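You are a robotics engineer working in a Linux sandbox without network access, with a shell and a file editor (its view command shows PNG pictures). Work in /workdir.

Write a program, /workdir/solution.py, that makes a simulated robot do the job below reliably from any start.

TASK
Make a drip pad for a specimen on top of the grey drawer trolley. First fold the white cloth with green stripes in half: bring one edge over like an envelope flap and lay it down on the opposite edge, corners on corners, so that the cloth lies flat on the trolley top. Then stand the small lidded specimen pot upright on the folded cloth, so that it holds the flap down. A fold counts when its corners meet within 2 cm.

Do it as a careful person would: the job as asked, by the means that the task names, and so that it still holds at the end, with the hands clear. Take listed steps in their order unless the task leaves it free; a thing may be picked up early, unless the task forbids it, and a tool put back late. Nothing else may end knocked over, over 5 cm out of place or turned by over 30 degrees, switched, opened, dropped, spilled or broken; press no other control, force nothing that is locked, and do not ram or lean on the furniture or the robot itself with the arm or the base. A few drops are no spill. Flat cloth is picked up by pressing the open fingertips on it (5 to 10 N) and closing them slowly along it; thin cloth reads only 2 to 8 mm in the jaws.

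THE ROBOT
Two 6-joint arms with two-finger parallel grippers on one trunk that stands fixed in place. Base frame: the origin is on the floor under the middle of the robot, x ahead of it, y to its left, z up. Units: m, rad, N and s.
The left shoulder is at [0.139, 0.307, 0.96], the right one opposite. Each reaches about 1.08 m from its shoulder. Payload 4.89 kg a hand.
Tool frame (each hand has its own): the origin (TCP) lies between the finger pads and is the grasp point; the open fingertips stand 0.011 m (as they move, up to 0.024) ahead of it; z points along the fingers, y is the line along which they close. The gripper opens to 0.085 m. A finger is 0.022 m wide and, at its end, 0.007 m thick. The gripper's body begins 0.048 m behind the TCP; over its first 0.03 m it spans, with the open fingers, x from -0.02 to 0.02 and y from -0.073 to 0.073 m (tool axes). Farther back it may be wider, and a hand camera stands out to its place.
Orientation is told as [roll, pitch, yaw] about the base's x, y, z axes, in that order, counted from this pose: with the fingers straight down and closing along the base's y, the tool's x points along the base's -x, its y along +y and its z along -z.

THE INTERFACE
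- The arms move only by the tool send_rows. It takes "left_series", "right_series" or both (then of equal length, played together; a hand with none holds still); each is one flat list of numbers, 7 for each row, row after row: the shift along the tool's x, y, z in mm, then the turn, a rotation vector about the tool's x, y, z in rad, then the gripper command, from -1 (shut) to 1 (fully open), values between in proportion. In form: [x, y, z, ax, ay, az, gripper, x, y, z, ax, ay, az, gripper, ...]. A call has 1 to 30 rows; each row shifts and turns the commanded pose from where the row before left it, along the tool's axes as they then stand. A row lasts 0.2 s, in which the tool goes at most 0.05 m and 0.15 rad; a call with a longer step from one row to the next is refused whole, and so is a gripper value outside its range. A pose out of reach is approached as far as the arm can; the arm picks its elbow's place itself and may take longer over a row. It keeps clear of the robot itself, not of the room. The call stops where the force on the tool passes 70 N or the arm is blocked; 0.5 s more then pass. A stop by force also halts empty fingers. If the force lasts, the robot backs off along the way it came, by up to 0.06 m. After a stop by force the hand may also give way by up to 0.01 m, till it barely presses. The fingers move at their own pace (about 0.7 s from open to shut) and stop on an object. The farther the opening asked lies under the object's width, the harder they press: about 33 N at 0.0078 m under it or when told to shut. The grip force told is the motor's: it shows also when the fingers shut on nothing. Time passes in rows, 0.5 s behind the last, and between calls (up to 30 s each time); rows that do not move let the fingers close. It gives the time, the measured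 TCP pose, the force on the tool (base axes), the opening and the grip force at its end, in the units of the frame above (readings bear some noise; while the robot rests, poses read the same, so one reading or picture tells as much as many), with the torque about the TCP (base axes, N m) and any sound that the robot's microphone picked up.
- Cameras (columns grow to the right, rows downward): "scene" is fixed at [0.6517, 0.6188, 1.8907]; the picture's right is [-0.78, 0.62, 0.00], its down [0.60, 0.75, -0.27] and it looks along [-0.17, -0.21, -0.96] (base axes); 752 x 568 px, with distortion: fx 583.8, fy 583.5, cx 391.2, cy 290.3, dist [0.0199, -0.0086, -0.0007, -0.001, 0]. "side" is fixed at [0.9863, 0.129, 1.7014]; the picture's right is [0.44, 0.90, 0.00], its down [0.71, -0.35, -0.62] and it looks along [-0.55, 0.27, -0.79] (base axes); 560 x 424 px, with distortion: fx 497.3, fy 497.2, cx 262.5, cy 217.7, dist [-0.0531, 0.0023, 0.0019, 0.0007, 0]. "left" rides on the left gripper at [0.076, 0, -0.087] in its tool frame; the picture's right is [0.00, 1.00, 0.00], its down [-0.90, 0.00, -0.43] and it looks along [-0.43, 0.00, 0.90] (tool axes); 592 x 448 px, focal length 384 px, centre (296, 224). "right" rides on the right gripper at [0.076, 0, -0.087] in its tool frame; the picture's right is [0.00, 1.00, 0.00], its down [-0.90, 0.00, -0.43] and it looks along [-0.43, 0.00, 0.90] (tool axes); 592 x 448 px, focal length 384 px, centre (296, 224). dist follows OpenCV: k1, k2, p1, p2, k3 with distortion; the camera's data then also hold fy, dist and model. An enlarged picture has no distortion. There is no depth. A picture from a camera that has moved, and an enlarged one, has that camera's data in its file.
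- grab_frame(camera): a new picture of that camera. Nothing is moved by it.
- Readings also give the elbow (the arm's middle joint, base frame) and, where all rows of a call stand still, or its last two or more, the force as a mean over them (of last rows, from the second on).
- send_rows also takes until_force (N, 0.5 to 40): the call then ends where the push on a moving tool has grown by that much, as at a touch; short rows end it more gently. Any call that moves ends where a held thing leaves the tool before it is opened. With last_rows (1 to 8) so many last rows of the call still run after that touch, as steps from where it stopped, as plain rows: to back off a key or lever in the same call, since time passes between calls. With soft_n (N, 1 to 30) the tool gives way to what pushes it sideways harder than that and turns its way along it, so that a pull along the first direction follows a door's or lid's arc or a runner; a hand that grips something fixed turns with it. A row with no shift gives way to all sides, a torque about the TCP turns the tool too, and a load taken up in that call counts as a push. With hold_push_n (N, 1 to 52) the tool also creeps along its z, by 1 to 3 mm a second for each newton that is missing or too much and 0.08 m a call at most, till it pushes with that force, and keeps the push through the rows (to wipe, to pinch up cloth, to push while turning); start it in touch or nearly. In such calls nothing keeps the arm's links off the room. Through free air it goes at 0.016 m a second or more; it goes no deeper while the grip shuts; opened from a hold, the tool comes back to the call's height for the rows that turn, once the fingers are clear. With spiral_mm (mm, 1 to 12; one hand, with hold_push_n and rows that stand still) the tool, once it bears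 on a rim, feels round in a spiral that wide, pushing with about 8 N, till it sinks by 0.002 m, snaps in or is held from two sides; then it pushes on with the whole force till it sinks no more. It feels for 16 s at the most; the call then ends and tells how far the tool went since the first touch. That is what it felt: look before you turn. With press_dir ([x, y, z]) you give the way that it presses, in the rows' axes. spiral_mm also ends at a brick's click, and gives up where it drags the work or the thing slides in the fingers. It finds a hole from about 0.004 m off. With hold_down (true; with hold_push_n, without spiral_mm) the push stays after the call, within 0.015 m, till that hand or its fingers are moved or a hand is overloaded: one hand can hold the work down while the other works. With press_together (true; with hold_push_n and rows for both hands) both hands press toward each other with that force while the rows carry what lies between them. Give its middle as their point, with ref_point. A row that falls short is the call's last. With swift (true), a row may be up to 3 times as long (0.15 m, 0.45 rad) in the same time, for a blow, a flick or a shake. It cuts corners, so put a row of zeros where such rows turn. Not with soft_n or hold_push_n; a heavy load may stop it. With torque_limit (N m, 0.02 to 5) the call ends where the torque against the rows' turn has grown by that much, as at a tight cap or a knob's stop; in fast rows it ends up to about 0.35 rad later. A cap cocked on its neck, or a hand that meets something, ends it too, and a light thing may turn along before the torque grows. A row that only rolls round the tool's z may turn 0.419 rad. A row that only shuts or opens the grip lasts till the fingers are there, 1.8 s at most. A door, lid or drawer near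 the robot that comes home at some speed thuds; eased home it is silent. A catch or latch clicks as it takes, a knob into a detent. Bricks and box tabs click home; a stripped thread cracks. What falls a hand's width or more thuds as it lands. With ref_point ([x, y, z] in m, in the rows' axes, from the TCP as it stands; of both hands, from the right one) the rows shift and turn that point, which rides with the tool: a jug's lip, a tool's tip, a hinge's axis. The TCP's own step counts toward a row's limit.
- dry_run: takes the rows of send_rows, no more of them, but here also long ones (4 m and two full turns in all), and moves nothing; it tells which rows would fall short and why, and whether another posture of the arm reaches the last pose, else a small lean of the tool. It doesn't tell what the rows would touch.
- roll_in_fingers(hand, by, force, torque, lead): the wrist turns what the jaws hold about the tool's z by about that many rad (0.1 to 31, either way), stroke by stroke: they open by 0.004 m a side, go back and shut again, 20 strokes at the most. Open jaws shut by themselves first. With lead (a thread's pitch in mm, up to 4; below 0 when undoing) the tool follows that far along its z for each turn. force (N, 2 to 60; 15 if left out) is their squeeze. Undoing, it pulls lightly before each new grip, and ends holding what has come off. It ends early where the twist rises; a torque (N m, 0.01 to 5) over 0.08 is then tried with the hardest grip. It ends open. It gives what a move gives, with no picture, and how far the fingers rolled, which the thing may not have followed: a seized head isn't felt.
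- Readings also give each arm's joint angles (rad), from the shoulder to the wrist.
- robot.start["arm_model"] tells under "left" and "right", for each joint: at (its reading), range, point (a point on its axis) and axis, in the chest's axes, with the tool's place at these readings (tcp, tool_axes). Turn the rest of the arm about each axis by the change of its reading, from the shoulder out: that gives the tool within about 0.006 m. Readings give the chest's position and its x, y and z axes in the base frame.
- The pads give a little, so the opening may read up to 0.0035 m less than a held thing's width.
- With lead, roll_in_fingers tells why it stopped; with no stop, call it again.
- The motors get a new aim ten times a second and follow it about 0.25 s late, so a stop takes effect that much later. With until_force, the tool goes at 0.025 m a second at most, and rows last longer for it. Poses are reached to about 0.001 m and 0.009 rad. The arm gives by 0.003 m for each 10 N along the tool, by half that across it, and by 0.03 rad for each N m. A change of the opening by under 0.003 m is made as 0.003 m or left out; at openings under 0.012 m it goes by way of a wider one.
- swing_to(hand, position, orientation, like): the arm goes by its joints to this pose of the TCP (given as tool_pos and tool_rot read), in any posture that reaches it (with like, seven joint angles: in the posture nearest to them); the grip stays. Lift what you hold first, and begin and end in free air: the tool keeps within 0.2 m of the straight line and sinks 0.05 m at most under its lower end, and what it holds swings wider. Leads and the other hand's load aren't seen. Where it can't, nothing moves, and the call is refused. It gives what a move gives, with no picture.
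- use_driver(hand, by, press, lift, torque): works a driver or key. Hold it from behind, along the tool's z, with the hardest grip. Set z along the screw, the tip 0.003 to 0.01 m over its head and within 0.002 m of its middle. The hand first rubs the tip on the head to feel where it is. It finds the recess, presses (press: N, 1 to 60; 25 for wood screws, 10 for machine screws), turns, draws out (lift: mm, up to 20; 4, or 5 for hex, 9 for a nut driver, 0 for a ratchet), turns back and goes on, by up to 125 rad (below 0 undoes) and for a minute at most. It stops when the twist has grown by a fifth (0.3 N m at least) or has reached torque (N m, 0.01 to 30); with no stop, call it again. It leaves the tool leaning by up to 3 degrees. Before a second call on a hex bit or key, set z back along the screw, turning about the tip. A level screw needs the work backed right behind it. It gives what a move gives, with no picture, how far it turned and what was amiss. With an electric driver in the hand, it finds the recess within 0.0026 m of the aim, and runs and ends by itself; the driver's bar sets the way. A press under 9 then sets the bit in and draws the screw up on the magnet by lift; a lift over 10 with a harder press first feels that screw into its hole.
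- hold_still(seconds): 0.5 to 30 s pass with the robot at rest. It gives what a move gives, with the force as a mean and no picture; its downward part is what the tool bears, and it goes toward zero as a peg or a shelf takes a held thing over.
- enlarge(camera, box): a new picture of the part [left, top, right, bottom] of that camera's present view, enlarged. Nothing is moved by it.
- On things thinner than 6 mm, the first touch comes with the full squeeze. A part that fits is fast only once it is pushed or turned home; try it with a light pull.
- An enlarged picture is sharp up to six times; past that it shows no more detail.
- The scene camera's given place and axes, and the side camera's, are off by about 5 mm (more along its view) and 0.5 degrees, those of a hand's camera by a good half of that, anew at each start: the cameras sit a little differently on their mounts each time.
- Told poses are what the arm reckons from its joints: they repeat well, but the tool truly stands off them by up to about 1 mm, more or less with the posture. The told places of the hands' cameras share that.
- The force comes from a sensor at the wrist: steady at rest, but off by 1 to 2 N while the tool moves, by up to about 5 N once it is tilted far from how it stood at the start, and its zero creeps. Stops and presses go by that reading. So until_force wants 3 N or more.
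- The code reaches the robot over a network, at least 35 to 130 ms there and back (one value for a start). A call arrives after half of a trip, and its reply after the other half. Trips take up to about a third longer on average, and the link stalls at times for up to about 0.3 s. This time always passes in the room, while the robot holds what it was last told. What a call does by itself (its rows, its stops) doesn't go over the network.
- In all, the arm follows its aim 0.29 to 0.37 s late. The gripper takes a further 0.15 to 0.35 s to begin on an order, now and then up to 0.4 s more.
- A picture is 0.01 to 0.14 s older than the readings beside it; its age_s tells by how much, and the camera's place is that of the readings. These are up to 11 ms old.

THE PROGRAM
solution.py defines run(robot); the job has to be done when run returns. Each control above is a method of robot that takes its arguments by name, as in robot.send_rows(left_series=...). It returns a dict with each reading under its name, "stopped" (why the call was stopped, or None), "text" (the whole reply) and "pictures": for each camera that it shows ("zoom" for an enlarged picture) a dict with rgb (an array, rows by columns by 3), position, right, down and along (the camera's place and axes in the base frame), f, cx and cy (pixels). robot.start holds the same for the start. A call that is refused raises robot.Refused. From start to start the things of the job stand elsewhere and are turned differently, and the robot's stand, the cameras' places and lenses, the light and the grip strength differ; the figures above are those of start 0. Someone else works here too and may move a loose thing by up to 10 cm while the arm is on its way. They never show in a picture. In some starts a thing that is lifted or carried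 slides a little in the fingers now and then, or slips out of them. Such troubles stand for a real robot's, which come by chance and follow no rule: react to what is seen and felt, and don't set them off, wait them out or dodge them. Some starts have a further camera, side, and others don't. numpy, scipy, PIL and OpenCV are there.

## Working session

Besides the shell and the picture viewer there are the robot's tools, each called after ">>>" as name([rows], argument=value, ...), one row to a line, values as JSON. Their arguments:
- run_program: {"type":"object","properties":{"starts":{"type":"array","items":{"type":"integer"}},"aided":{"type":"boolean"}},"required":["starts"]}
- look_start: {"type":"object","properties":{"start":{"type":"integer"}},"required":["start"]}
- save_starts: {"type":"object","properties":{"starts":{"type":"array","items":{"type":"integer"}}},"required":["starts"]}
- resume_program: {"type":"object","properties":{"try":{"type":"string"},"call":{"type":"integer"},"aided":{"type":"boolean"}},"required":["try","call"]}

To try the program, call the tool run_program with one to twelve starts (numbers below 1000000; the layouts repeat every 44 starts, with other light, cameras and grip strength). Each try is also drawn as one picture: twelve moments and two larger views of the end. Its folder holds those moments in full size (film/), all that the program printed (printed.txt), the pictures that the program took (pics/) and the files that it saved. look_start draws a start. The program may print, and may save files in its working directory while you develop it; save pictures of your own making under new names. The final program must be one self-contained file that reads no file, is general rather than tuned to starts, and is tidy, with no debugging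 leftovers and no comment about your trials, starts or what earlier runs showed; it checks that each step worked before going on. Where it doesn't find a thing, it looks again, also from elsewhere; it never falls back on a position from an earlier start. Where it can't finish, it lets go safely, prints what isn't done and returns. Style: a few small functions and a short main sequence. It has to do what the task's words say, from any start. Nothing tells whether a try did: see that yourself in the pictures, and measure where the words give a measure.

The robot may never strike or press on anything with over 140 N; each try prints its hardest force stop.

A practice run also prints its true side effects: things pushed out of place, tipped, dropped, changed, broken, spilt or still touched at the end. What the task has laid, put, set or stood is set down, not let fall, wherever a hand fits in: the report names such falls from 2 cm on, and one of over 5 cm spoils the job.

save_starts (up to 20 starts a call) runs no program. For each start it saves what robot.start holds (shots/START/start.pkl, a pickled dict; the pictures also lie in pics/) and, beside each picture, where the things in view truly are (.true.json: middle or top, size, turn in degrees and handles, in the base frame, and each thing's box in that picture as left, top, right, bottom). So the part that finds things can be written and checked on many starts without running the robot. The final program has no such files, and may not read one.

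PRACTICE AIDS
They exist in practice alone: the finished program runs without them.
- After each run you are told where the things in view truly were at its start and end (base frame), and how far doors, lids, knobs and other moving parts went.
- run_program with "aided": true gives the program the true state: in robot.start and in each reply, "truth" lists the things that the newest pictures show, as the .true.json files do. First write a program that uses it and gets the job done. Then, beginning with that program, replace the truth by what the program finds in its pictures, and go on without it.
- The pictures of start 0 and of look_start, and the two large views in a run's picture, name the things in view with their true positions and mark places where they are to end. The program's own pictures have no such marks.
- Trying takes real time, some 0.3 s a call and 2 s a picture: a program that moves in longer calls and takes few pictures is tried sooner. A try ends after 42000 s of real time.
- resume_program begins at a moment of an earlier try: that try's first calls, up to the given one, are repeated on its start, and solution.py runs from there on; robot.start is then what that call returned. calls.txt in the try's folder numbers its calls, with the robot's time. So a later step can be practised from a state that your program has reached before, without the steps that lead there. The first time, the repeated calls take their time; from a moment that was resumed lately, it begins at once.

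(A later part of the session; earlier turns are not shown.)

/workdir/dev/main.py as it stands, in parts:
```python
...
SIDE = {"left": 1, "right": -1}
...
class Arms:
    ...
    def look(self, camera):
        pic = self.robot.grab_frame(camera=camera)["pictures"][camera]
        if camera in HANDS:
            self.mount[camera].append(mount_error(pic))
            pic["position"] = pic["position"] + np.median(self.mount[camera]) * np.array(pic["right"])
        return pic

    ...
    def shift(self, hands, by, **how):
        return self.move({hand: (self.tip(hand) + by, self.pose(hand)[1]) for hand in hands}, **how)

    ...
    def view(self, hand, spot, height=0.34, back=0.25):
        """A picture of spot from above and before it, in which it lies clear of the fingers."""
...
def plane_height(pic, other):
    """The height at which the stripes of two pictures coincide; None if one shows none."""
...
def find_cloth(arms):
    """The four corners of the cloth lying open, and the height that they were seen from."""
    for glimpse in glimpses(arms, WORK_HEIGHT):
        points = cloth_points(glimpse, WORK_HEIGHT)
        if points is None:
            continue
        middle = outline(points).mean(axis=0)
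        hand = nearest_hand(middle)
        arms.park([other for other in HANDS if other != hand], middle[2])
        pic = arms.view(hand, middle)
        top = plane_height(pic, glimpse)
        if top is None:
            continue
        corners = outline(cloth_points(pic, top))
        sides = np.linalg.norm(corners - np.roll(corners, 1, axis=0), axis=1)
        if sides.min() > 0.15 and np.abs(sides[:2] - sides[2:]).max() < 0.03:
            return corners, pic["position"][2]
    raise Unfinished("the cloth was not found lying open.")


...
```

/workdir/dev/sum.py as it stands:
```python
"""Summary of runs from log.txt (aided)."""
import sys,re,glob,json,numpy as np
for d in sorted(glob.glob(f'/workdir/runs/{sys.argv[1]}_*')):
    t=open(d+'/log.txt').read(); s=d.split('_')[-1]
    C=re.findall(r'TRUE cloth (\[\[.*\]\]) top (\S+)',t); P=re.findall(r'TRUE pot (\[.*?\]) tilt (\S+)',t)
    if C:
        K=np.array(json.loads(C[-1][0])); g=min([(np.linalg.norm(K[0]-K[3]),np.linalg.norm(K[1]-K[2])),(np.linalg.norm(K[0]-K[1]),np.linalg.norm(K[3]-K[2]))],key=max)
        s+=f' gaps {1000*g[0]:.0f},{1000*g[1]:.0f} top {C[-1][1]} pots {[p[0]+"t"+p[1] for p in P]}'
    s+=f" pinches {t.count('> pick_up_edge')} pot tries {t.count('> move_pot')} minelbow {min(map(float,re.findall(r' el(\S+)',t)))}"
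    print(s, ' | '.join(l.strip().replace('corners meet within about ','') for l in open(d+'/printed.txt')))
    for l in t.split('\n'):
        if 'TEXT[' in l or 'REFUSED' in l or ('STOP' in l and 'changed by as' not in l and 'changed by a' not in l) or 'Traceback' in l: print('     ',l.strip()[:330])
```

```bash
cd /workdir && python3 dev/sum.py 022; cat runs/022_start88/log.txt | cut -c1-260 | head -120; ls runs/022_start88 runs/022_start88/pics
```

```text
start10 gaps 12,11 top 0.931 pots ['[0.948, -0.15, 0.949]t0', '[0.887, 0.074, 0.951]t0'] pinches 1 pot tries 1 minelbow 1.17 The left 7 mm. | The right 20 mm. | The pot stands on the folded cloth.
start106 gaps 11,12 top 0.931 pots ['[0.317, -0.829, 0.949]t0', '[0.534, -0.632, 0.951]t0'] pinches 1 pot tries 1 minelbow 1.08 The left 17 mm. | The right 15 mm. | The pot stands on the folded cloth.
start18 gaps 12,14 top 0.931 pots ['[0.317, -0.829, 0.949]t0', '[0.518, -0.652, 0.951]t0'] pinches 1 pot tries 1 minelbow 1.07 The left 37 mm. | The right 20 mm. | The pot stands on the folded cloth.
start21 gaps 302,302 top 0.918 pots ['[0.882, -0.15, 0.949]t0'] pinches 5 pot tries 0 minelbow 1.29 Not done: the cloth's corners could not be picked up.
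start26 gaps 11,10 top 0.928 pots ['[0.76, -0.065, 0.949]t0', '[0.696, 0.162, 0.951]t0'] pinches 1 pot tries 1 minelbow 1.19 The left 9 mm. | The right 3 mm. | The pot stands on the folded cloth.
start44 gaps 14,11 top 0.929 pots ['[0.753, 0.322, 0.949]t0', '[0.63, 0.432, 0.951]t0'] pinches 1 pot tries 1 minelbow 1.15 The left 15 mm. | The right 19 mm. | The pot stands on the folded cloth.
start62 gaps 9,13 top 0.929 pots ['[0.317, -0.829, 0.949]t0', '[0.525, -0.635, 0.951]t0'] pinches 1 pot tries 1 minelbow 1.07 The left 31 mm. | The right 9 mm. | The pot stands on the folded cloth.
start68 gaps 11,11 top 0.929 pots ['[0.551, 0.269, 0.949]t0', '[0.666, 0.158, 0.951]t0'] pinches 1 pot tries 1 minelbow 1.26 The left 4 mm. | The right 11 mm. | The pot stands on the folded cloth.
start86 gaps 12,11 top 0.93 pots ['[0.712, 0.217, 0.949]t0', '[0.693, 0.14, 0.949]t0', '[0.828, 0.101, 0.951]t0'] pinches 1 pot tries 2 minelbow 1.19 The left 16 mm. | The right 9 mm. | The pot stands on the folded cloth.
start88 gaps 8,21 top 0.93 pots ['[0.753, 0.322, 0.949]t0', '[0.641, 0.427, 0.951]t0'] pinches 1 pot tries 1 minelbow 1.17 The left 24 mm. | The right 10 mm. | The pot stands on the folded cloth.
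      TRUE cloth [[0.375, 0.476, 0.917], [0.594, 0.269, 0.918], [0.808, 0.485, 0.917], [0.588, 0.693, 0.917]] top 0.918 open 1.0
      TRUE pot [0.753, 0.322, 0.949] tilt 0 
> fold_cloth
  > find_cloth
    #1 grab_frame {'camera': 'scene'}
    < outline () = [[0.373 0.478 0.9  ] [0.594 0.268 0.9  ] [0.811 0.481 0.9  ] [0.589 0.693 0.9  ]]
    #2 t=3.0  R [ 0.42 -0.33  1.2 ] ln0 F[-0.  0.  0.] w85.3 el1.36
    #3 t=4.6  L [0.407 0.46  1.24 ] ln16 F[ 0. -0. -0.] w85.3 el1.32
    #4 grab_frame {'camera': 'left'}
    < plane_height (<pic>) = 0.9100
    < outline () = [[0.385 0.485 0.91 ] [0.603 0.263 0.91 ] [0.819 0.48  0.91 ] [0.595 0.698 0.91 ]]
  < find_cloth  = ([[0.385 0.485 0.91 ] [0.603 0.263 0.91 ] [0.819 0.48  0.91 ] [0.595 0.698 0.91 ]], 1.3253)
  > plan_fold
    #5 dry every row is in reach
  < plan_fold  = corners {l:[0.819 0.48  0.91 ], r:[0.603 0.263 0.91 ]} across [-0.709  0.705 -0.   ] len 0.312 shear 0.0004 draw 0.156 cost 0.84 in ['left']
  > pick_up_edge
    > touch_corners
      #6 t=10.8  L [0.81  0.469 1.01 ] ln0 F[-0. -0. -0.] w30.0 el1.30 R [0.61  0.272 1.015] ln23 F[-0. -1.  0.] w30.0 el1.27
      > pinch_spot
        #7 grab_frame {'camera': 'left'}
        < corner_near ([0.819 0.48  0.91 ], [ 1.414  0.004 -0.   ], 0.0400) = [0.81  0.488 0.91 ]
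      < pinch_spot  = [0.797 0.485 0.91 ]
      > pinch_spot
        #8 grab_frame {'camera': 'right'}
        < corner_near ([0.603 0.263 0.91 ], [ 0.004 -1.414  0.   ], 0.0400) = [0.596 0.272 0.91 ]
      < pinch_spot  = [0.6   0.286 0.91 ]
      #9 t=14.0  L [0.797 0.485 0.954] ln0 F[-0. -0. -0.] w30.0 el1.31 R [0.6   0.285 0.955] ln4 F[-0. -0. -0.] w30.0 el1.17
      #10 t=16.6 until_force=3 L [0.797 0.485 0.916] ln0 F[-0. -0.  2.] w30.0 el1.30 R [0.6   0.285 0.917] ln4 F[-0. -0.  0.] w30.4 el1.17 STOP stopped in row 10 (left hand): the force on the tool changed by as muc
      > pinch_spot
        #11 grab_frame {'camera': 'left'}
        < corner_near ([0.81  0.488 0.91 ], [ 1.414  0.004 -0.   ], 0.0400) = [0.812 0.488 0.917]
      < pinch_spot  = [0.798 0.484 0.917]
      > pinch_spot
        #12 grab_frame {'camera': 'right'}
        < corner_near ([0.596 0.272 0.91 ], [ 0.004 -1.414  0.   ], 0.0400) = [0.595 0.271 0.917]
      < pinch_spot  = [0.599 0.285 0.917]
    < touch_corners  = True
    #13 t=18.6 hold_push_n=7 L [0.797 0.485 0.916] ln0 F[-0. -0.  6.] w30.0 el1.30 R [0.601 0.285 0.916] ln4 F[-2. -1.  7.] w30.4 el1.17
    #14 t=25.7 hold_push_n=7 L [0.797 0.485 0.916] ln0 F[ 0. -0.  6.] w2.4 el1.30 R [0.6   0.286 0.917] ln4 F[-1. -0.  8.] w2.0 el1.17
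    #15 t=27.4  L [0.79  0.492 0.953] ln0 F[-0. -0. -0.] w2.0 el1.31 R [0.594 0.292 0.956] ln21 F[-0. -0. -2.] w2.0 el1.25
  < pick_up_edge  = {l:[0.797 0.485 0.917], r:[0.6   0.286 0.917]}
  > lay_flap
    #16 t=29.4  L [0.842 0.44  1.047] ln7 F[-1. -0. -0.] w2.0 el1.31 R [0.645 0.241 1.05 ] ln24 F[ 0. -0.  0.] w2.0 el1.28
    #17 t=31.7  L [0.796 0.486 1.017] ln0 F[ 1. -1. -0.] w2.0 el1.31 R [0.598 0.287 1.02 ] ln23 F[ 0. -2.  0.] w2.0 el1.27
    #18 grab_frame {'camera': 'left'}
          TRUE cloth [[0.489, 0.358, 0.917], [0.601, 0.281, 1.014], [0.801, 0.489, 1.017], [0.702, 0.575, 0.917]] top 1.031 open 0.57
    < corner_near ([0.705 0.594 0.917], [-0.004  1.414 -0.   ], 0.0500) = [0.698 0.578 0.917]
    #19 grab_frame {'camera': 'right'}
    < corner_near ([0.488 0.377 0.917], [-1.414 -0.004  0.   ], 0.0500) = [0.486 0.358 0.917]
    #20 t=34.0  L [0.751 0.51  0.998] ln0 F[0. 0. 0.] w2.0 el1.34 R [0.557 0.309 1.003] ln22 F[ 0. -1. -0.] w2.0 el1.27
    #21 grab_frame {'camera': 'left'}
          TRUE cloth [[0.489, 0.358, 0.917], [0.559, 0.301, 0.996], [0.756, 0.514, 0.998], [0.702, 0.574, 0.917]] top 1.013 open 0.51
    < corner_near ([0.698 0.578 0.917], [-0.004  1.414 -0.   ], 0.0400) = [0.701 0.578 0.917]
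    #22 grab_frame {'camera': 'right'}
          TRUE cloth [[0.489, 0.358, 0.917], [0.56, 0.301, 0.996], [0.756, 0.513, 0.997], [0.702, 0.574, 0.917]] top 1.013 open 0.51
    < corner_near ([0.486 0.358 0.917], [-1.414 -0.004  0.   ], 0.0400) = [0.487 0.359 0.917]
    #23 t=36.3  L [0.724 0.537 0.967] ln0 F[-0. -1.  0.] w2.0 el1.34 R [0.529 0.337 0.971] ln21 F[-0. -1. -0.] w2.0 el1.26
    #24 grab_frame {'camera': 'left'}
          TRUE cloth [[0.488, 0.358, 0.917], [0.531, 0.33, 0.965], [0.729, 0.541, 0.967], [0.702, 0.574, 0.917]] top 0.981 open 0.49
    < corner_near ([0.699 0.578 0.917], [-0.004  1.414 -0.   ], 0.0250) = [0.703 0.577 0.917]
    #25 grab_frame {'camera': 'right'}
    < corner_near ([0.486 0.358 0.917], [-1.414 -0.004  0.   ], 0.0250) = [0.487 0.358 0.917]
    #26 t=38.2  L [0.713 0.548 0.942] ln0 F[ 0. -1.  1.] w2.0 el1.34 R [0.517 0.348 0.946] ln20 F[-0. -0.  1.] w2.0 el1.25
    #27 grab_frame {'camera': 'left'}
          TRUE cloth [[0.487, 0.359, 0.917], [0.518, 0.341, 0.939], [0.718, 0.552, 0.942], [0.702, 0.574, 0.917]] top 0.955 open 0.48
    < corner_near ([0.701 0.578 0.917], [-0.004  1.414 -0.   ], 0.0250) = None
    #28 grab_frame {'camera': 'right'}
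    < corner_near ([0.487 0.358 0.917], [-1.414 -0.004  0.   ], 0.0250) = [0.487 0.36  0.917]
    #29 t=39.9  L [0.707 0.555 0.93 ] ln0 F[ 0. -1.  0.] w2.0 el1.34 R [0.512 0.354 0.933] ln20 F[ 0. -1. -0.] w2.0 el1.24
    #30 t=41.2  L [0.707 0.555 0.93 ] ln0 F[ 0. -0.  0.] w16.4 el1.34 R [0.512 0.354 0.933] ln20 F[-0. -1. -0.] w15.9 el1.24
    #31 t=42.6  L [0.693 0.569 0.938] ln0 F[ 0. -0.  0.] w15.9 el1.35 R [0.496 0.369 0.942] ln22 F[-1. -1. -1.] w15.9 el1.24
    #32 t=44.1  L [0.692 0.569 0.967] ln0 F[ 0. -0. -1.] w15.9 el1.35 R [0.497 0.368 0.97 ] ln23 F[-0. -1. -1.] w15.9 el1.25
  < lay_flap  = None
  > smooth_flap
    #33 t=45.4  L [0.721 0.541 0.957] ln0 F[ 0. -0. -0.] w0.0 el1.34 R [0.525 0.341 0.961] ln21 F[-1. -2. -1.] w0.0 el1.25
    #34 t=46.7  L [0.717 0.544 0.929] ln0 F[-0. -0.  0.] w0.0 el1.34 R [0.522 0.345 0.932] ln19 F[-1. -1.  0.] w0.0 el1.24
    #35 t=48.2  L [0.703 0.558 0.922] ln0 F[ 0. -0.  0.] w0.0 el1.34 R [0.508 0.358 0.925] ln20 F[-0. -2. -0.] w0.0 el1.24
    #36 t=50.2  L [0.679 0.582 0.921] ln0 F[ 0. -0.  0.] w0.0 el1.35 R [0.483 0.381 0.925] ln22 F[-0. -1. -1.] w0.0 el1.24
    #37 t=51.3  L [0.68  0.581 0.956] ln0 F[ 0.  0. -0.] w0.0 el1.36 R [0.485 0.381 0.961] ln24 F[-0. -2. -1.] w0.0 el1.25
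  < smooth_flap  = None
  > check_fold
    #38 t=53.2  L [0.794 0.47  1.017] ln0 F[ 0. -0. -0.] w85.3 el1.32 R [0.598 0.27  1.021] ln22 F[ 0. -2. -0.] w84.8 el1.28
    #39 grab_frame {'camera': 'left'}
          TRUE cloth [[0.486, 0.363, 0.917], [0.487, 0.362, 0.925], [0.686, 0.582, 0.924], [0.704, 0.574, 0.916]] top 0.93 open 0.53
    < corner_near ([0.701 0.578 0.917], [-0.004  1.414 -0.   ], 0.0800) = [0.68 0.59 0.92]
    < corner_near ([0.809 0.469 0.917], [ 1.414  0.004 -0.   ], 0.0800) = [0.808 0.487 0.92 ]
    #40 grab_frame {'camera': 'right'}
    < corner_near ([0.487 0.359 0.917], [-1.414 -0.004  0.   ], 0.0800) = [0.483 0.368 0.92 ]
    < corner_near ([0.596 0.25  0.917], [ 0.004 -1.414  0.   ], 0.0800) = [0.594 0.265 0.92 ]
  < check_fold  = [0.641 0.427 0.917]
< fold_cloth  = [0.641 0.427 0.917]
> stand_pot
  > find_pot
    #41 grab_frame {'camera': 'scene'}
    < pot_in (0.9168) = [0.757 0.32  0.917]
  < find_pot  = [0.757 0.32  0.917]
  > move_pot
    #42 t=58.0  R [ 0.417 -0.329  1.217] ln0 F[ 0.  1. -0.] w84.8 el1.36
    #43 t=58.9  L [0.793 0.47  1.046] ln0 F[ 0.  0. -0.] w85.3 el1.32
    > grip_pot
      #44 t=61.2  L [0.758 0.319 1.04 ] ln0 F[ 0.  0. -0.] w85.3 el1.34
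      #45 grab_frame {'camera': 'left'}
      < pot_in (0.9168) = [0.753 0.321 0.917]
      #46 t=62.3  L [0.754 0.321 1.039] ln0 F[1. 0. 0.] w85.3 el1.34
      #47 grab_frame {'camera': 'left'}
      < pot_in (0.9168) = [0.753 0.321 0.917]
      #48 t=66.5 until_force=5 L [0.753 0.321 0.954] ln1 F[0. 0. 0.] w85.3 el1.33
      #49 t=68.9  L [0.753 0.321 0.954] ln1 F[-0.  0.  0.] w57.6 el1.33
    < grip_pot  = True
    #50 t=70.5  L [0.753 0.321 0.978] ln1 F[ 1. -0. -1.] w57.6 el1.33
    #51 t=73.8  L [0.641 0.428 0.978] ln1 F[ 0. -0. -0.] w57.6 el1.37
    #52 t=76.4 until_force=3 L [0.641 0.428 0.956] ln1 F[ 0. -0.  1.] w57.6 el1.37 STOP stopped in row 10 (left hand): the force on the tool changed by as muc
    #53 t=77.7  L [0.641 0.428 0.956] ln1 F[ 0. -1.  0.] w85.3 el1.37
    #54 t=79.8  L [0.641 0.428 1.051] ln1 F[ 1. -1. -0.] w85.3 el1.38
  < move_pot  = left
  #55 grab_frame {'camera': 'left'}
        TRUE pot [0.641, 0.427, 0.951] tilt 0 
  < pot_in (0.9168) = [0.642 0.427 0.917]
< stand_pot  = None
#56 t=82.3  L [0.42  0.331 1.217] ln0 F[ 0. -0.  0.] w85.3 el1.36 R [ 0.421 -0.33   1.216] ln0 F[0. 0. 0.] w84.8 el1.36
runs/022_start88:
calls.txt
film
film.png
log.txt
pics
printed.txt
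solution.py

runs/022_start88/pics:
000_left.json
000_left.png
000_right.json
000_right.png
000_scene.json
000_scene.png
000_side.json
000_side.png
001_scene.json
001_scene.png
004_left.json
004_left.png
008_left.json
008_left.png
010_right.json
010_right.png
014_left.json
014_left.png
015_right.json
015_right.png
023_left.json
023_left.png
024_right.json
024_right.png
026_left.json
026_left.png
027_right.json
027_right.png
029_left.json
029_left.png
030_right.json
030_right.png
033_left.json
033_left.png
034_right.json
034_right.png
047_left.json
047_left.png
049_right.json
049_right.png
050_scene.json
050_scene.png
055_left.json
055_left.png
057_left.json
057_left.png
068_left.json
068_left.png
070_scene.json
070_scene.png
```

```bash
cd /workdir && python3 - <<'E'
s=open('dev/main.py').read()
s=s.replace("""        pic = arms.view(hand, middle)
        top = plane_height(pic, glimpse)
""","""        pic = arms.view(hand, middle)
        arms.shift([hand], 0.1 * SIDE[hand] * np.array(pic["right"]))
        top = plane_height(pic, arms.look(hand))
""")
open('dev/main.py','w').write(s)
open('dev/spy2.py','w').write('''
_hover = hover
def hover(arms, fold, short, height, step):
    r = _hover(arms, fold, short, height, step)
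    if height < 0.022 or short <= 0: arms.robot.grab_frame(camera="scene")
    return r
''')
E
cat dev/main.py dev/dbg.py dev/spy2.py > solution.py; head -30 runs/022_start21/log.txt | cut -c1-220; cat shots/21/pics/000_scene.json | head -30
```

```text
      TRUE cloth [[0.724, 0.227, 0.917], [0.733, -0.075, 0.918], [1.036, -0.073, 0.917], [1.028, 0.229, 0.917]] top 0.918 open 1.0
      TRUE pot [0.882, -0.15, 0.949] tilt 0 
> fold_cloth
  > find_cloth
    #1 grab_frame {'camera': 'scene'}
    < outline () = [[ 0.728 -0.091  0.9  ] [ 1.03  -0.09   0.9  ] [ 1.022  0.214  0.9  ] [ 0.714  0.212  0.9  ]]
    #2 t=2.0  R [ 0.42 -0.33  1.2 ] ln0 F[ 1. -0. -0.] w85.1 el1.36
    #3 t=3.7  L [0.646 0.162 1.24 ] ln22 F[ 0. -0. -1.] w85.1 el1.38
    #4 grab_frame {'camera': 'left'}
    < plane_height (<pic>) = 0.8820
    < outline () = [[ 0.744  0.224  0.882] [ 0.753 -0.095  0.882] [ 1.07  -0.094  0.882] [ 1.067  0.229  0.882]]
  < find_cloth  = ([[ 0.744  0.224  0.882] [ 0.753 -0.095  0.882] [ 1.07  -0.094  0.882] [ 1.067  0.229  0.882]], 1.3144)
  > plan_fold
    #5 dry every row is in reach
  < plan_fold  = corners {l:[0.744 0.224 0.882], r:[ 0.753 -0.095  0.882]} across [ 1.    0.03 -0.  ] len 0.320 shear -0.0068 draw 0.160 cost 0.31 in []
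  > pick_up_edge
    > touch_corners
      #6 t=8.4  L [0.744 0.211 0.983] ln0 F[-0. -0. -0.] w30.1 el1.32 R [ 0.753 -0.083  0.982] ln0 F[ 0. -0.  0.] w30.1 el1.29
      > pinch_spot
        #7 grab_frame {'camera': 'left'}
        < corner_near ([0.744 0.224 0.882], [-1.029  0.97   0.   ], 0.0400) = [0.722 0.214 0.882]
      < pinch_spot  = [0.729 0.202 0.882]
      > pinch_spot
        #8 grab_frame {'camera': 'right'}
        < corner_near ([ 0.753 -0.095  0.882], [-0.97  -1.029 -0.   ], 0.0400) = None
      < pinch_spot  = None
    < touch_corners  = False
    #9 t=10.5  L [0.744 0.211 1.083] ln0 F[-0. -1. -0.] w30.1 el1.33 R [ 0.753 -0.084  1.082] ln8 F[ 0. -1. -2.] w30.1 el1.32
  < pick_up_edge  = None
  #10 t=14.0  L [0.419 0.329 1.181] ln0 F[-0.  0. -0.] w85.1 el1.36 R [ 0.419 -0.33   1.179] ln0 F[ 0. -0. -0.] w84.8 el1.36
{"position": [0.8757, 0.0958, 1.9797], "right": [-0.3631, 0.9317, 0.0], "down": [0.9207, 0.3588, -0.1534], "along": [-0.1429, -0.0557, -0.9882], "f": 510.9, "cx": 391.2, "cy": 290.3, "fy": 510.6, "dist": [0.0199, -0.0086, -0.0007, -0.001, 0], "model": "radial", "age_s": 0.084}
```

>>> run_program(starts=[88,132,21,18,28,31,33,34], aided=true)

```text
start 88: the program ran to its end; ended at 90 s after 69 calls; force stops 0; side effects: none; picture: runs/023_start88/film.png
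truly, at the start (base frame, m): cleaning cloth middle [0.597, 0.482, 0.916], its own corners [[0.375, 0.476, 0.917], [0.594, 0.269, 0.918], [0.808, 0.485, 0.917], [0.588, 0.693, 0.917]], 100% lying open; sample trolley top top [0.595, 0.482, 0.915], turned -45.0 degrees; urine pot middle [0.753, 0.322, 0.949], turned 45.0 degrees; top sample trolley drawer middle [0.52, 0.407, 0.783], slid to 0.0 (shut 0.0, open 0.355)
truly, at the end (base frame, m): cleaning cloth middle [0.642, 0.425, 0.918], its own corners [[0.484, 0.363, 0.917], [0.485, 0.36, 0.927], [0.68, 0.585, 0.924], [0.7, 0.577, 0.917]], 53% lying open; sample trolley top top [0.595, 0.482, 0.915], turned -45.0 degrees; urine pot middle [0.636, 0.43, 0.951], turned 45.0 degrees
truly, parts that move: top sample trolley drawer slides from 0 (shut) to 355 (open) mm: 0 at the start, 0 to 0 on the way, 0 at the end
The left corners meet within about 25 mm.
The right corners meet within about 8 mm.
The pot stands on the folded cloth.

start 132: the program ran to its end; ended at 85 s after 66 calls; force stops 0; side effects: none; picture: runs/023_start132/film.png
truly, at the start (base frame, m): cleaning cloth middle [0.597, 0.482, 0.916], its own corners [[0.375, 0.476, 0.917], [0.594, 0.269, 0.918], [0.808, 0.485, 0.917], [0.588, 0.693, 0.917]], 100% lying open; sample trolley top top [0.595, 0.482, 0.915], turned -45.0 degrees; urine pot middle [0.753, 0.322, 0.949], turned 45.0 degrees; top sample trolley drawer middle [0.52, 0.407, 0.783], slid to 0.0 (shut 0.0, open 0.355)
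truly, at the end (base frame, m): cleaning cloth middle [0.641, 0.428, 0.918], its own corners [[0.481, 0.366, 0.917], [0.486, 0.358, 0.927], [0.682, 0.585, 0.925], [0.695, 0.581, 0.916]], 53% lying open; sample trolley top top [0.595, 0.482, 0.915], turned -45.0 degrees; urine pot middle [0.641, 0.427, 0.951], turned 45.0 degrees
truly, parts that move: top sample trolley drawer slides from 0 (shut) to 355 (open) mm: 0 at the start, 0 to 0 on the way, 0 at the end; second sample trolley drawer slides from 0 (shut) to 355 (open) mm: 0 at the start, 0 to 0 on the way, 0 at the end
The left corners meet within about 16 mm.
The right corners meet within about 5 mm.
The pot stands on the folded cloth.

start 21: the program ran to its end; ended at 88 s after 66 calls; force stops 0; side effects: none; picture: runs/023_start21/film.png
truly, at the start (base frame, m): cleaning cloth middle [0.885, 0.074, 0.916], its own corners [[0.724, 0.227, 0.917], [0.733, -0.075, 0.918], [1.036, -0.073, 0.917], [1.028, 0.229, 0.917]], 100% lying open; sample trolley top top [0.884, 0.075, 0.915], turned -90.0 degrees; urine pot middle [0.882, -0.15, 0.949], turned 0.0 degrees; top sample trolley drawer middle [0.778, 0.075, 0.783], slid to 0.0 (shut 0.0, open 0.355)
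truly, at the end (base frame, m): cleaning cloth middle [0.811, 0.07, 0.917], its own corners [[0.879, 0.227, 0.925], [0.892, -0.072, 0.922], [0.891, -0.075, 0.917], [0.872, 0.227, 0.916]], 52% lying open; sample trolley top top [0.884, 0.075, 0.915], turned -90.0 degrees; urine pot middle [0.81, 0.07, 0.951], turned 5.0 degrees
truly, parts that move: top sample trolley drawer slides from 0 (shut) to 355 (open) mm: 0 at the start, 0 to 0 on the way, 0 at the end; second sample trolley drawer slides from 0 (shut) to 355 (open) mm: 0 at the start, 0 to 0 on the way, 0 at the end
The left corners meet within about 6 mm.
The right corners meet within about 8 mm.
The pot stands on the folded cloth.

start 18: the program ran to its end; ended at 110 s after 79 calls; force stops 0; side effects: none; picture: runs/023_start18/film.png
truly, at the start (base frame, m): cleaning cloth middle [0.477, -0.672, 0.916], its own corners [[0.472, -0.45, 0.917], [0.264, -0.67, 0.918], [0.48, -0.883, 0.917], [0.688, -0.663, 0.917]], 100% lying open; sample trolley top top [0.478, -0.671, 0.915], turned -135.0 degrees; urine pot middle [0.317, -0.829, 0.949], turned -45.0 degrees; top sample trolley drawer middle [0.402, -0.596, 0.783], slid to 0.0 (shut 0.0, open 0.355)
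truly, at the end (base frame, m): cleaning cloth middle [0.522, -0.628, 0.918], its own corners [[0.353, -0.598, 0.916], [0.36, -0.577, 0.918], [0.589, -0.776, 0.916], [0.591, -0.772, 0.926]], 52% lying open; sample trolley top top [0.478, -0.671, 0.915], turned -135.0 degrees; urine pot middle [0.522, -0.63, 0.951], turned -45.0 degrees
truly, parts that move: top sample trolley drawer slides from 0 (shut) to 355 (open) mm: 0 at the start, 0 to 0 on the way, 0 at the end; second sample trolley drawer slides from 0 (shut) to 355 (open) mm: 0 at the start, 0 to 0 on the way, 0 at the end
The left corners meet within about 27 mm.
The right corners meet within about 15 mm.
The pot stands on the folded cloth.

start 28: the program ran to its end; ended at 80 s after 64 calls; force stops 0; side effects: none; picture: runs/023_start28/film.png
truly, at the start (base frame, m): cleaning cloth middle [0.836, 0.074, 0.916], its own corners [[0.675, 0.227, 0.917], [0.684, -0.075, 0.918], [0.987, -0.073, 0.917], [0.979, 0.229, 0.917]], 100% lying open; sample trolley top top [0.835, 0.075, 0.915], turned -90.0 degrees; urine pot middle [0.833, -0.15, 0.949], turned 0.0 degrees; top sample trolley drawer middle [0.729, 0.075, 0.783], slid to 0.0 (shut 0.0, open 0.355)
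truly, at the end (base frame, m): cleaning cloth middle [0.757, 0.071, 0.917], its own corners [[0.823, 0.226, 0.926], [0.834, -0.071, 0.919], [0.834, -0.077, 0.917], [0.824, 0.226, 0.916]], 53% lying open; sample trolley top top [0.835, 0.075, 0.915], turned -90.0 degrees; urine pot middle [0.756, 0.07, 0.951], turned 0.0 degrees
truly, parts that move: top sample trolley drawer slides from 0 (shut) to 355 (open) mm: 0 at the start, 0 to 0 on the way, 0 at the end; second sample trolley drawer slides from 0 (shut) to 355 (open) mm: 0 at the start, 0 to 0 on the way, 0 at the end
The left corners meet within about 4 mm.
The right corners meet within about 7 mm.
The pot stands on the folded cloth.

start 31: the program ran to its end; ended at 132 s after 96 calls; force stops 0; side effects: none; picture: runs/023_start31/film.png
truly, at the start (base frame, m): cleaning cloth middle [0.763, -0.043, 0.916], its own corners [[0.602, 0.11, 0.917], [0.611, -0.192, 0.918], [0.914, -0.19, 0.917], [0.906, 0.112, 0.917]], 100% lying open; sample trolley top top [0.762, -0.042, 0.915], turned -90.0 degrees; urine pot middle [0.76, -0.267, 0.949], turned 0.0 degrees
truly, at the end (base frame, m): cleaning cloth middle [0.716, -0.046, 0.917], its own corners [[0.784, 0.111, 0.926], [0.794, -0.186, 0.926], [0.794, -0.193, 0.917], [0.779, 0.109, 0.917]], 52% lying open; sample trolley top top [0.762, -0.042, 0.915], turned -90.0 degrees; urine pot middle [0.719, -0.045, 0.951], turned 1.0 degrees
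truly, parts that move: top sample trolley drawer slides from 0 (shut) to 355 (open) mm: 0 at the start, 0 to 0 on the way, 0 at the end; second sample trolley drawer slides from 0 (shut) to 355 (open) mm: 0 at the start, 0 to 0 on the way, 0 at the end
The left corners meet within about 8 mm.
The right corners meet within about 4 mm.
The pot stands on the folded cloth.

start 33: the program ran to its end; ended at 75 s after 65 calls; force stops 0; side effects: none; picture: runs/023_start33/film.png
truly, at the start (base frame, m): cleaning cloth middle [0.713, 0.062, 0.916], its own corners [[0.552, 0.215, 0.917], [0.561, -0.087, 0.918], [0.864, -0.085, 0.917], [0.856, 0.217, 0.917]], 100% lying open; sample trolley top top [0.712, 0.063, 0.915], turned -90.0 degrees; urine pot middle [0.71, -0.162, 0.949], turned 0.0 degrees; top sample trolley drawer middle [0.606, 0.063, 0.783], slid to 0.0 (shut 0.0, open 0.355)
truly, at the end (base frame, m): cleaning cloth middle [0.7, 0.068, 0.917], its own corners [[0.762, 0.224, 0.926], [0.778, -0.072, 0.919], [0.785, -0.076, 0.917], [0.764, 0.226, 0.916]], 53% lying open; sample trolley top top [0.712, 0.063, 0.915], turned -90.0 degrees; urine pot middle [0.701, 0.069, 0.951], turned -1.0 degrees; cool box lid middle [0.699, 0.62, 1.175], turned to -0.0 degrees (shut 0.0, open 105.0)
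truly, parts that move: top sample trolley drawer slides from 0 (shut) to 355 (open) mm: 0 at the start, 0 to 0 on the way, 0 at the end; cool box lid turns from 0 (shut) to 105 (open) degrees: -0 at the start, -0 to -0 on the way, -0 at the end; second sample trolley drawer slides from 0 (shut) to 355 (open) mm: 0 at the start, 0 to 0 on the way, 0 at the end; cool box handle turns from -96 (shut) to 96 (open) degrees: -96 at the start, -96 to -96 on the way, -96 at the end
The left corners meet within about 7 mm.
The right corners meet within about 4 mm.
The pot stands on the folded cloth.

start 34: the program ran to its end; ended at 77 s after 67 calls; force stops 0; side effects: none; picture: runs/023_start34/film.png
truly, at the start (base frame, m): cleaning cloth middle [0.773, 0.074, 0.916], its own corners [[0.612, 0.227, 0.917], [0.621, -0.075, 0.918], [0.924, -0.073, 0.917], [0.916, 0.229, 0.917]], 100% lying open; sample trolley top top [0.772, 0.075, 0.915], turned -90.0 degrees; urine pot middle [0.77, -0.15, 0.949], turned 0.0 degrees
truly, at the end (base frame, m): cleaning cloth middle [0.695, 0.072, 0.917], its own corners [[0.759, 0.228, 0.926], [0.773, -0.064, 0.919], [0.774, -0.076, 0.916], [0.762, 0.226, 0.917]], 53% lying open; sample trolley top top [0.772, 0.075, 0.915], turned -90.0 degrees; urine pot middle [0.696, 0.072, 0.951], turned 0.0 degrees
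truly, parts that move: top sample trolley drawer slides from 0 (shut) to 355 (open) mm: 0 at the start, 0 to 0 on the way, 0 at the end; second sample trolley drawer slides from 0 (shut) to 355 (open) mm: 0 at the start, 0 to 0 on the way, 0 at the end
The left corners meet within about 5 mm.
The right corners meet within about 12 mm.
The pot stands on the folded cloth.
```

```bash
cd /workdir && python3 dev/sum.py 023; grep -h plane_height runs/023_*/log.txt; for s in 88 18; do sed -n '/> lay_flap/,/< check_fold/p' runs/023_start$s/log.txt | cut -c1-200 | grep -v grab_frame; done
```

```text
start132 gaps 14,16 top 0.929 pots ['[0.753, 0.322, 0.949]t0', '[0.641, 0.427, 0.951]t0'] pinches 1 pot tries 1 minelbow 1.16 The left 16 mm. | The right 5 mm. | The pot stands on the folded cloth.
start18 gaps 22,11 top 0.93 pots ['[0.317, -0.829, 0.949]t0', '[0.257, -0.773, 0.949]t0', '[0.522, -0.63, 0.951]t0'] pinches 1 pot tries 2 minelbow 1.07 The left 27 mm. | The right 15 mm. | The pot stands on the folded cloth.
start21 gaps 11,6 top 0.93 pots ['[0.882, -0.15, 0.949]t0', '[0.81, 0.07, 0.951]t0'] pinches 1 pot tries 1 minelbow 1.2 The left 6 mm. | The right 8 mm. | The pot stands on the folded cloth.
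start28 gaps 10,6 top 0.928 pots ['[0.833, -0.15, 0.949]t0', '[0.756, 0.07, 0.951]t0'] pinches 1 pot tries 1 minelbow 1.2 The left 4 mm. | The right 7 mm. | The pot stands on the folded cloth.
start31 gaps 10,11 top 0.929 pots ['[0.76, -0.267, 0.949]t0', '[0.699, -0.261, 0.949]t0', '[0.719, -0.045, 0.951]t0'] pinches 2 pot tries 2 minelbow 1.26 The left 8 mm. | The right 4 mm. | The pot stands on the folded cloth.
start33 gaps 10,8 top 0.928 pots ['[0.71, -0.162, 0.949]t0', '[0.701, 0.069, 0.951]t0'] pinches 1 pot tries 1 minelbow 1.25 The left 7 mm. | The right 4 mm. | The pot stands on the folded cloth.
start34 gaps 10,12 top 0.928 pots ['[0.77, -0.15, 0.949]t0', '[0.696, 0.072, 0.951]t0'] pinches 1 pot tries 1 minelbow 1.25 The left 5 mm. | The right 12 mm. | The pot stands on the folded cloth.
start88 gaps 10,23 top 0.929 pots ['[0.753, 0.322, 0.949]t0', '[0.636, 0.43, 0.951]t0'] pinches 1 pot tries 1 minelbow 1.15 The left 25 mm. | The right 8 mm. | The pot stands on the folded cloth.
    < plane_height (<pic>) = 0.9060
    < plane_height (<pic>) = 0.9100
    < plane_height (<pic>) = 0.9100
    < plane_height (<pic>) = 0.9180
    < plane_height (<pic>) = 0.9140
    < plane_height (<pic>) = 0.9140
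    < plane_height (<pic>) = 0.9340
    < plane_height (<pic>) = 0.9140
    < plane_height (<pic>) = 0.9220
  > lay_flap
    #23 t=34.6  L [0.84  0.443 1.048] ln6 F[-0. -1.  0.] w2.0 el1.31 R [0.641 0.243 1.051] ln24 F[ 0. -1. -0.] w2.4 el1.28
    #24 t=36.7  L [0.794 0.491 1.016] ln0 F[-0. -1.  0.] w2.0 el1.31 R [0.595 0.29  1.021] ln24 F[ 1. -2. -0.] w2.4 el1.27
          TRUE cloth [[0.485, 0.36, 0.917], [0.597, 0.285, 1.014], [0.799, 0.494, 1.016], [0.698, 0.577, 0.917]] top 1.033 open 0.57
    < corner_near ([0.702 0.599 0.917], [-0.007  1.414  0.   ], 0.0500) = [0.694 0.581 0.917]
          TRUE cloth [[0.485, 0.36, 0.917], [0.598, 0.285, 1.014], [0.799, 0.494, 1.016], [0.698, 0.577, 0.917]] top 1.033 open 0.57
    < corner_near ([0.486 0.381 0.917], [-1.414 -0.007  0.   ], 0.0500) = [0.482 0.359 0.917]
    #27 t=39.1  L [0.748 0.512 0.999] ln0 F[ 0. -0. -0.] w2.0 el1.34 R [0.552 0.308 1.003] ln21 F[ 0. -1. -0.] w2.4 el1.27
          TRUE cloth [[0.485, 0.36, 0.917], [0.555, 0.303, 0.996], [0.752, 0.516, 0.999], [0.698, 0.577, 0.917]] top 1.015 open 0.51
    < corner_near ([0.694 0.581 0.917], [-0.007  1.414  0.   ], 0.0400) = [0.697 0.58  0.917]
          TRUE cloth [[0.485, 0.36, 0.917], [0.555, 0.303, 0.996], [0.752, 0.516, 0.998], [0.698, 0.577, 0.917]] top 1.015 open 0.51
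    < corner_near ([0.482 0.359 0.917], [-1.414 -0.007  0.   ], 0.0400) = [0.483 0.36  0.917]
    #30 t=41.5  L [0.72  0.54  0.968] ln0 F[-0. -0.  0.] w2.0 el1.34 R [0.524 0.336 0.971] ln21 F[-0. -1. -1.] w2.4 el1.26
          TRUE cloth [[0.485, 0.36, 0.917], [0.527, 0.331, 0.964], [0.725, 0.544, 0.968], [0.698, 0.577, 0.917]] top 0.983 open 0.48
    < corner_near ([0.696 0.58  0.917], [-0.007  1.414  0.   ], 0.0250) = None
          TRUE cloth [[0.485, 0.36, 0.917], [0.527, 0.331, 0.964], [0.725, 0.543, 0.968], [0.698, 0.577, 0.917]] top 0.983 open 0.48
    < corner_near ([0.483 0.359 0.917], [-1.414 -0.007  0.   ], 0.0250) = [0.484 0.36  0.917]
    #33 t=43.5  L [0.708 0.551 0.942] ln0 F[ 0. -0.  0.] w2.0 el1.35 R [0.512 0.348 0.947] ln20 F[ 0. -1. -0.] w2.4 el1.25
          TRUE cloth [[0.485, 0.36, 0.917], [0.514, 0.343, 0.94], [0.713, 0.555, 0.942], [0.698, 0.577, 0.917]] top 0.958 open 0.48
    < corner_near ([0.696 0.58  0.917], [-0.007  1.414  0.   ], 0.0250) = None
    < corner_near ([0.483 0.36  0.917], [-1.414 -0.007  0.   ], 0.0250) = [0.484 0.361 0.917]
    #36 t=45.4  L [0.704 0.558 0.93 ] ln0 F[-0. -1.  1.] w2.0 el1.34 R [0.507 0.353 0.933] ln20 F[ 0. -1.  0.] w2.4 el1.24
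          TRUE cloth [[0.483, 0.362, 0.917], [0.509, 0.348, 0.926], [0.708, 0.562, 0.93], [0.699, 0.577, 0.916]] top 0.944 open 0.47
    #38 t=47.0  L [0.704 0.558 0.93 ] ln0 F[ 0. -0.  0.] w15.9 el1.34 R [0.507 0.353 0.933] ln20 F[-0. -2.  0.] w16.4 el1.24
    #39 t=48.3  L [0.687 0.572 0.938] ln0 F[ 0.  0. -0.] w15.9 el1.35 R [0.492 0.368 0.941] ln21 F[-1. -2. -1.] w16.4 el1.24
          TRUE cloth [[0.484, 0.363, 0.917], [0.496, 0.354, 0.93], [0.686, 0.58, 0.926], [0.7, 0.577, 0.917]] top 0.93 open 0.53
    #41 t=50.0  L [0.687 0.572 0.967] ln0 F[ 1.  0. -0.] w15.9 el1.35 R [0.492 0.368 0.971] ln23 F[-0. -1. -1.] w16.4 el1.25
  < lay_flap  = None
  > smooth_flap
    #43 t=51.4  L [0.716 0.543 0.957] ln0 F[-0.  0.  0.] w0.0 el1.34 R [0.52  0.339 0.961] ln20 F[-1. -1. -0.] w0.0 el1.25
    #44 t=52.8  L [0.713 0.548 0.929] ln0 F[ 0. -0. -0.] w0.0 el1.34 R [0.517 0.344 0.932] ln19 F[-1. -1.  0.] w0.0 el1.24
    #46 t=54.4  L [0.698 0.561 0.922] ln0 F[ 1. -0. -0.] w0.0 el1.35 R [0.503 0.357 0.925] ln19 F[-0. -2.  0.] w0.0 el1.24
          TRUE cloth [[0.484, 0.363, 0.916], [0.489, 0.358, 0.927], [0.686, 0.58, 0.926], [0.7, 0.577, 0.917]] top 0.929 open 0.53
    #48 t=56.5  L [0.674 0.585 0.921] ln0 F[ 0. -0. -0.] w0.0 el1.35 R [0.479 0.38  0.925] ln21 F[ 0. -2. -0.] w0.0 el1.24
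          TRUE cloth [[0.484, 0.363, 0.917], [0.485, 0.36, 0.927], [0.677, 0.588, 0.92], [0.7, 0.577, 0.917]] top 0.93 open 0.54
    #50 t=57.7  L [0.674 0.584 0.956] ln0 F[ 0.  0. -0.] w0.0 el1.36 R [0.478 0.381 0.961] ln24 F[-0. -1. -1.] w0.0 el1.25
          TRUE cloth [[0.484, 0.363, 0.917], [0.485, 0.36, 0.927], [0.681, 0.585, 0.924], [0.7, 0.577, 0.917]] top 0.93 open 0.53
  < smooth_flap  = None
  > check_fold
    #52 t=60.6  L [0.789 0.473 1.017] ln0 F[ 0.  0. -1.] w85.3 el1.32 R [0.593 0.27  1.021] ln21 F[-0. -1.  0.] w84.8 el1.28
    < corner_near ([0.696 0.58  0.917], [-0.007  1.414  0.   ], 0.0800) = [0.675 0.594 0.92 ]
    < corner_near ([0.805 0.472 0.917], [1.414 0.007 0.   ], 0.0800) = [0.803 0.494 0.92 ]
    < corner_near ([0.484 0.36  0.917], [-1.414 -0.007  0.   ], 0.0800) = [0.481 0.367 0.92 ]
    < corner_near ([0.593 0.252 0.917], [ 0.007 -1.414 -0.   ], 0.0800) = [0.592 0.267 0.92 ]
  < check_fold  = [0.638 0.43  0.917]
  > lay_flap
    #18 t=31.9  L [ 0.531 -0.435  1.046] ln30 F[-0. -0.  0.] w2.5 el1.20 R [ 0.721 -0.619  1.042] ln0 F[-0.  1. -0.] w2.5 el1.34
    #19 t=33.9  L [ 0.488 -0.481  1.018] ln31 F[-1.  0.  1.] w2.5 el1.16 R [ 0.676 -0.665  1.013] ln0 F[-0.  1.  0.] w2.5 el1.35
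          TRUE cloth [[0.478, -0.465, 1.027], [0.368, -0.569, 0.918], [0.59, -0.777, 0.917], [0.681, -0.67, 1.013]] top 1.027 open 0.61
    < corner_near ([ 0.372 -0.557  0.917], [-1.414 -0.016  0.   ], 0.0500) = [ 0.369 -0.572  0.917]
    < corner_near ([ 0.587 -0.769  0.917], [ 0.016 -1.414  0.   ], 0.0500) = [ 0.593 -0.773  0.917]
    #22 t=36.5  L [ 0.446 -0.529  1.002] ln36 F[0. 1. 1.] w2.5 el1.13 R [ 0.643 -0.706  0.997] ln0 F[-0.  0.  0.] w2.5 el1.36
          TRUE cloth [[0.436, -0.512, 1.01], [0.369, -0.569, 0.918], [0.59, -0.777, 0.917], [0.647, -0.71, 0.996]] top 1.01 open 0.52
    < corner_near ([ 0.369 -0.572  0.917], [-1.414 -0.016  0.   ], 0.0400) = [ 0.369 -0.572  0.917]
          TRUE cloth [[0.437, -0.512, 1.009], [0.369, -0.569, 0.918], [0.59, -0.777, 0.917], [0.647, -0.71, 0.996]] top 1.009 open 0.52
    < corner_near ([ 0.593 -0.773  0.917], [ 0.016 -1.414  0.   ], 0.0400) = [ 0.592 -0.775  0.917]
    #25 t=39.2  L [ 0.419 -0.559  0.972] ln39 F[-0.  1.  0.] w2.5 el1.11 R [ 0.616 -0.735  0.966] ln0 F[-0.  0.  1.] w2.5 el1.36
          TRUE cloth [[0.411, -0.541, 0.978], [0.368, -0.569, 0.918], [0.589, -0.777, 0.917], [0.621, -0.739, 0.965]] top 0.978 open 0.5
    < corner_near ([ 0.369 -0.572  0.917], [-1.414 -0.016  0.   ], 0.0250) = [ 0.369 -0.573  0.917]
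    < corner_near ([ 0.593 -0.774  0.917], [ 0.016 -1.414  0.   ], 0.0250) = [ 0.592 -0.775  0.917]
    #28 t=41.2  L [ 0.409 -0.571  0.947] ln40 F[-1.  1.  1.] w2.5 el1.09 R [ 0.605 -0.748  0.942] ln0 F[-0.  0.  1.] w2.5 el1.35
          TRUE cloth [[0.401, -0.554, 0.953], [0.366, -0.572, 0.918], [0.59, -0.777, 0.917], [0.609, -0.753, 0.941]] top 0.953 open 0.5
    < corner_near ([ 0.369 -0.572  0.917], [-1.414 -0.016  0.   ], 0.0250) = [ 0.367 -0.574  0.917]
          TRUE cloth [[0.401, -0.554, 0.953], [0.366, -0.572, 0.918], [0.59, -0.777, 0.917], [0.609, -0.753, 0.942]] top 0.953 open 0.5
    < corner_near ([ 0.592 -0.775  0.917], [ 0.016 -1.414  0.   ], 0.0250) = [ 0.59  -0.775  0.917]
    #31 t=43.1  L [ 0.404 -0.576  0.937] ln41 F[-1.  1.  1.] w2.5 el1.09 R [ 0.599 -0.754  0.931] ln0 F[-1.  0.  0.] w2.5 el1.35
          TRUE cloth [[0.395, -0.558, 0.943], [0.361, -0.576, 0.918], [0.589, -0.776, 0.917], [0.604, -0.758, 0.93]] top 0.943 open 0.5
    #33 t=44.6  L [ 0.404 -0.576  0.937] ln40 F[-1.  1.  1.] w16.3 el1.09 R [ 0.599 -0.754  0.931] ln0 F[-0.  0.  0.] w16.3 el1.35
    #34 t=46.0  L [ 0.389 -0.592  0.944] ln46 F[-1.  2.  1.] w16.3 el1.08 R [ 0.586 -0.769  0.938] ln0 F[ 0. -0.  0.] w16.3 el1.35
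          TRUE cloth [[0.377, -0.578, 0.948], [0.361, -0.576, 0.918], [0.589, -0.776, 0.917], [0.594, -0.768, 0.926]] top 0.948 open 0.5
    #36 t=47.7  L [ 0.39  -0.591  0.973] ln46 F[-2.  1.  1.] w16.3 el1.09 R [ 0.585 -0.77   0.967] ln0 F[-0.  0.  0.] w16.3 el1.36
          TRUE cloth [[0.355, -0.596, 0.917], [0.361, -0.576, 0.918], [0.589, -0.776, 0.917], [0.594, -0.768, 0.926]] top 0.929 open 0.52
  < lay_flap  = None
  > smooth_flap
    #38 t=49.2  L [ 0.417 -0.562  0.963] ln39 F[-1.  1.  0.] w0.0 el1.11 R [ 0.612 -0.74   0.957] ln0 F[-0. -0.  0.] w0.0 el1.36
    #39 t=50.6  L [ 0.413 -0.566  0.934] ln39 F[-1.  1.  1.] w0.0 el1.10 R [ 0.609 -0.743  0.929] ln0 F[ 0. -0.  0.] w0.0 el1.35
    #41 t=52.4  L [ 0.401 -0.581  0.928] ln41 F[-1.  1.  0.] w0.0 el1.08 R [ 0.596 -0.759  0.924] ln0 F[-0.  0.  1.] w0.0 el1.35
    #43 t=54.5  L [ 0.377 -0.604  0.927] ln49 F[-2.  1.  1.] w0.0 el1.07 R [ 0.573 -0.783  0.921] ln0 F[-0.  0.  0.] w0.0 el1.35
          TRUE cloth [[0.351, -0.601, 0.916], [0.36, -0.577, 0.918], [0.589, -0.776, 0.916], [0.591, -0.772, 0.926]] top 0.93 open 0.52
    #45 t=55.8  L [ 0.378 -0.605  0.963] ln51 F[-2.  1.  0.] w0.0 el1.08 R [ 0.573 -0.783  0.957] ln0 F[-0. -0.  0.] w0.0 el1.36
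          TRUE cloth [[0.352, -0.598, 0.916], [0.36, -0.577, 0.918], [0.589, -0.776, 0.916], [0.591, -0.772, 0.926]] top 0.929 open 0.52
  < smooth_flap  = None
  > check_fold
    #47 t=58.9  L [ 0.481 -0.492  1.019] ln32 F[-1.  1.  1.] w85.1 el1.15 R [ 0.677 -0.668  1.014] ln0 F[-0.  0.  0.] w85.1 el1.35
    < corner_near ([ 0.369 -0.573  0.917], [-1.414 -0.016  0.   ], 0.0800) = [ 0.354 -0.595  0.92 ]
    < corner_near ([ 0.472 -0.467  0.917], [-0.016  1.414  0.   ], 0.0800) = [ 0.453 -0.48   0.92 ]
    < corner_near ([ 0.592 -0.775  0.917], [ 0.016 -1.414  0.   ], 0.0800) = [ 0.593 -0.773  0.92 ]
    < corner_near ([ 0.695 -0.669  0.917], [ 1.414  0.016 -0.   ], 0.0800) = [ 0.691 -0.672  0.92 ]
  < check_fold  = [ 0.523 -0.63   0.917]
```

```bash
cd /workdir && cat > dev/off.py <<'E'
"""Signed offsets of flap corner from bottom corner."""
import sys,re,glob,json,numpy as np
rows=[]
for pat in sys.argv[1:]:
  for d in sorted(glob.glob(f'/workdir/runs/{pat}_*')):
    t=open(d+'/log.txt').read(); s=d.split('/')[-1]
    C=re.findall(r'TRUE cloth (\[\[.*\]\]) top (\S+)',t)
    pl=re.findall(r'< plan_fold  = corners \{l:\[(.*?)\], r:\[(.*?)\]\} across \[(.*?)\].*draw (\S+).* in (.*)',t)
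    if not C or not pl or '> lay_flap' not in t: continue
    l,r,a=[np.array(x.split(),float) for x in pl[-1][:3]]
    i0=t.rindex('< plan_fold'); K0=np.array(json.loads(re.findall(r'TRUE cloth (\[\[.*\]\]) top',t[:i0])[-1])); K=np.array(json.loads(C[-1][0]))
    il,ir=[np.argmin(np.linalg.norm(K0-x,axis=1)) for x in (l,r)]
    out=s.ljust(14)
    for h,i,j in (('L',il,ir),('R',ir,il)):
        k=[m for m in ((i+1)%4,(i-1)%4) if m!=j][0]
        e=(K[i]-K[j])*[1,1,0]; e/=np.linalg.norm(e); ac=a-(a@e)*e; ac/=np.linalg.norm(ac)
        g=(K[i]-K[k])*1000
        out+=f' | {h} c{i}->{k} over {g@ac:5.1f} out {g@e:5.1f} z {g[2]:4.1f} = {np.linalg.norm(g):4.1f}'
        rows.append((i,k,g@ac,g@e,g[2],np.linalg.norm(g)))
    print(out,' draw',pl[-1][3],pl[-1][4])
R=np.array(rows)
for key in sorted({(int(r[0]),int(r[1])) for r in R}):
    m=R[(R[:,0]==key[0])&(R[:,1]==key[1])]
    print(key,len(m),'mean',m[:,2:].mean(0).round(1),'sd',m[:,2:].std(0).round(1),'max',m[:,5].max().round(1))
print('all',len(R),R[:,2:].mean(0).round(1),R[:,2:].std(0).round(1),np.sort(R[:,5])[-5:].round(1))
E
python3 dev/off.py 016 017 018 019 022 023
```

```text
016_start17    | L c0->3 over   2.1 out  -5.0 z  8.0 =  9.6 | R c1->2 over  -8.1 out  -3.9 z  1.0 =  9.0  draw 0.150 []
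016_start18    | L c0->1 over  -7.4 out  21.6 z  0.0 = 22.8 | R c3->2 over  20.3 out -20.8 z  7.0 = 29.8  draw 0.147 ['right']
016_start23    | L c2->1 over   2.0 out   3.0 z  9.0 =  9.7 | R c3->0 over  -2.1 out  -7.0 z  9.0 = 11.6  draw 0.151 []
016_start6     | L c0->3 over  11.0 out  -1.2 z  9.0 = 14.2 | R c1->2 over   7.1 out  -4.9 z  1.0 =  8.7  draw 0.151 []Traceback (most recent call last):
  File "/workdir/dev/off.py", line 6, in <module>
    t=open(d+'/log.txt').read(); s=d.split('/')[-1]
      ~~~~^^^^^^^^^^^^^^
FileNotFoundError: [Errno 2] No such file or directory: '/workdir/runs/017_start18/log.txt'
```

```bash
cd /workdir && python3 dev/off.py 013 014 015 018 022 023 2>&1 | cut -c1-150
```

```text
Traceback (most recent call last):
  File "/workdir/dev/off.py", line 6, in <module>
    t=open(d+'/log.txt').read(); s=d.split('/')[-1]
      ~~~~^^^^^^^^^^^^^^
FileNotFoundError: [Errno 2] No such file or directory: '/workdir/runs/013_start19/log.txt'
```

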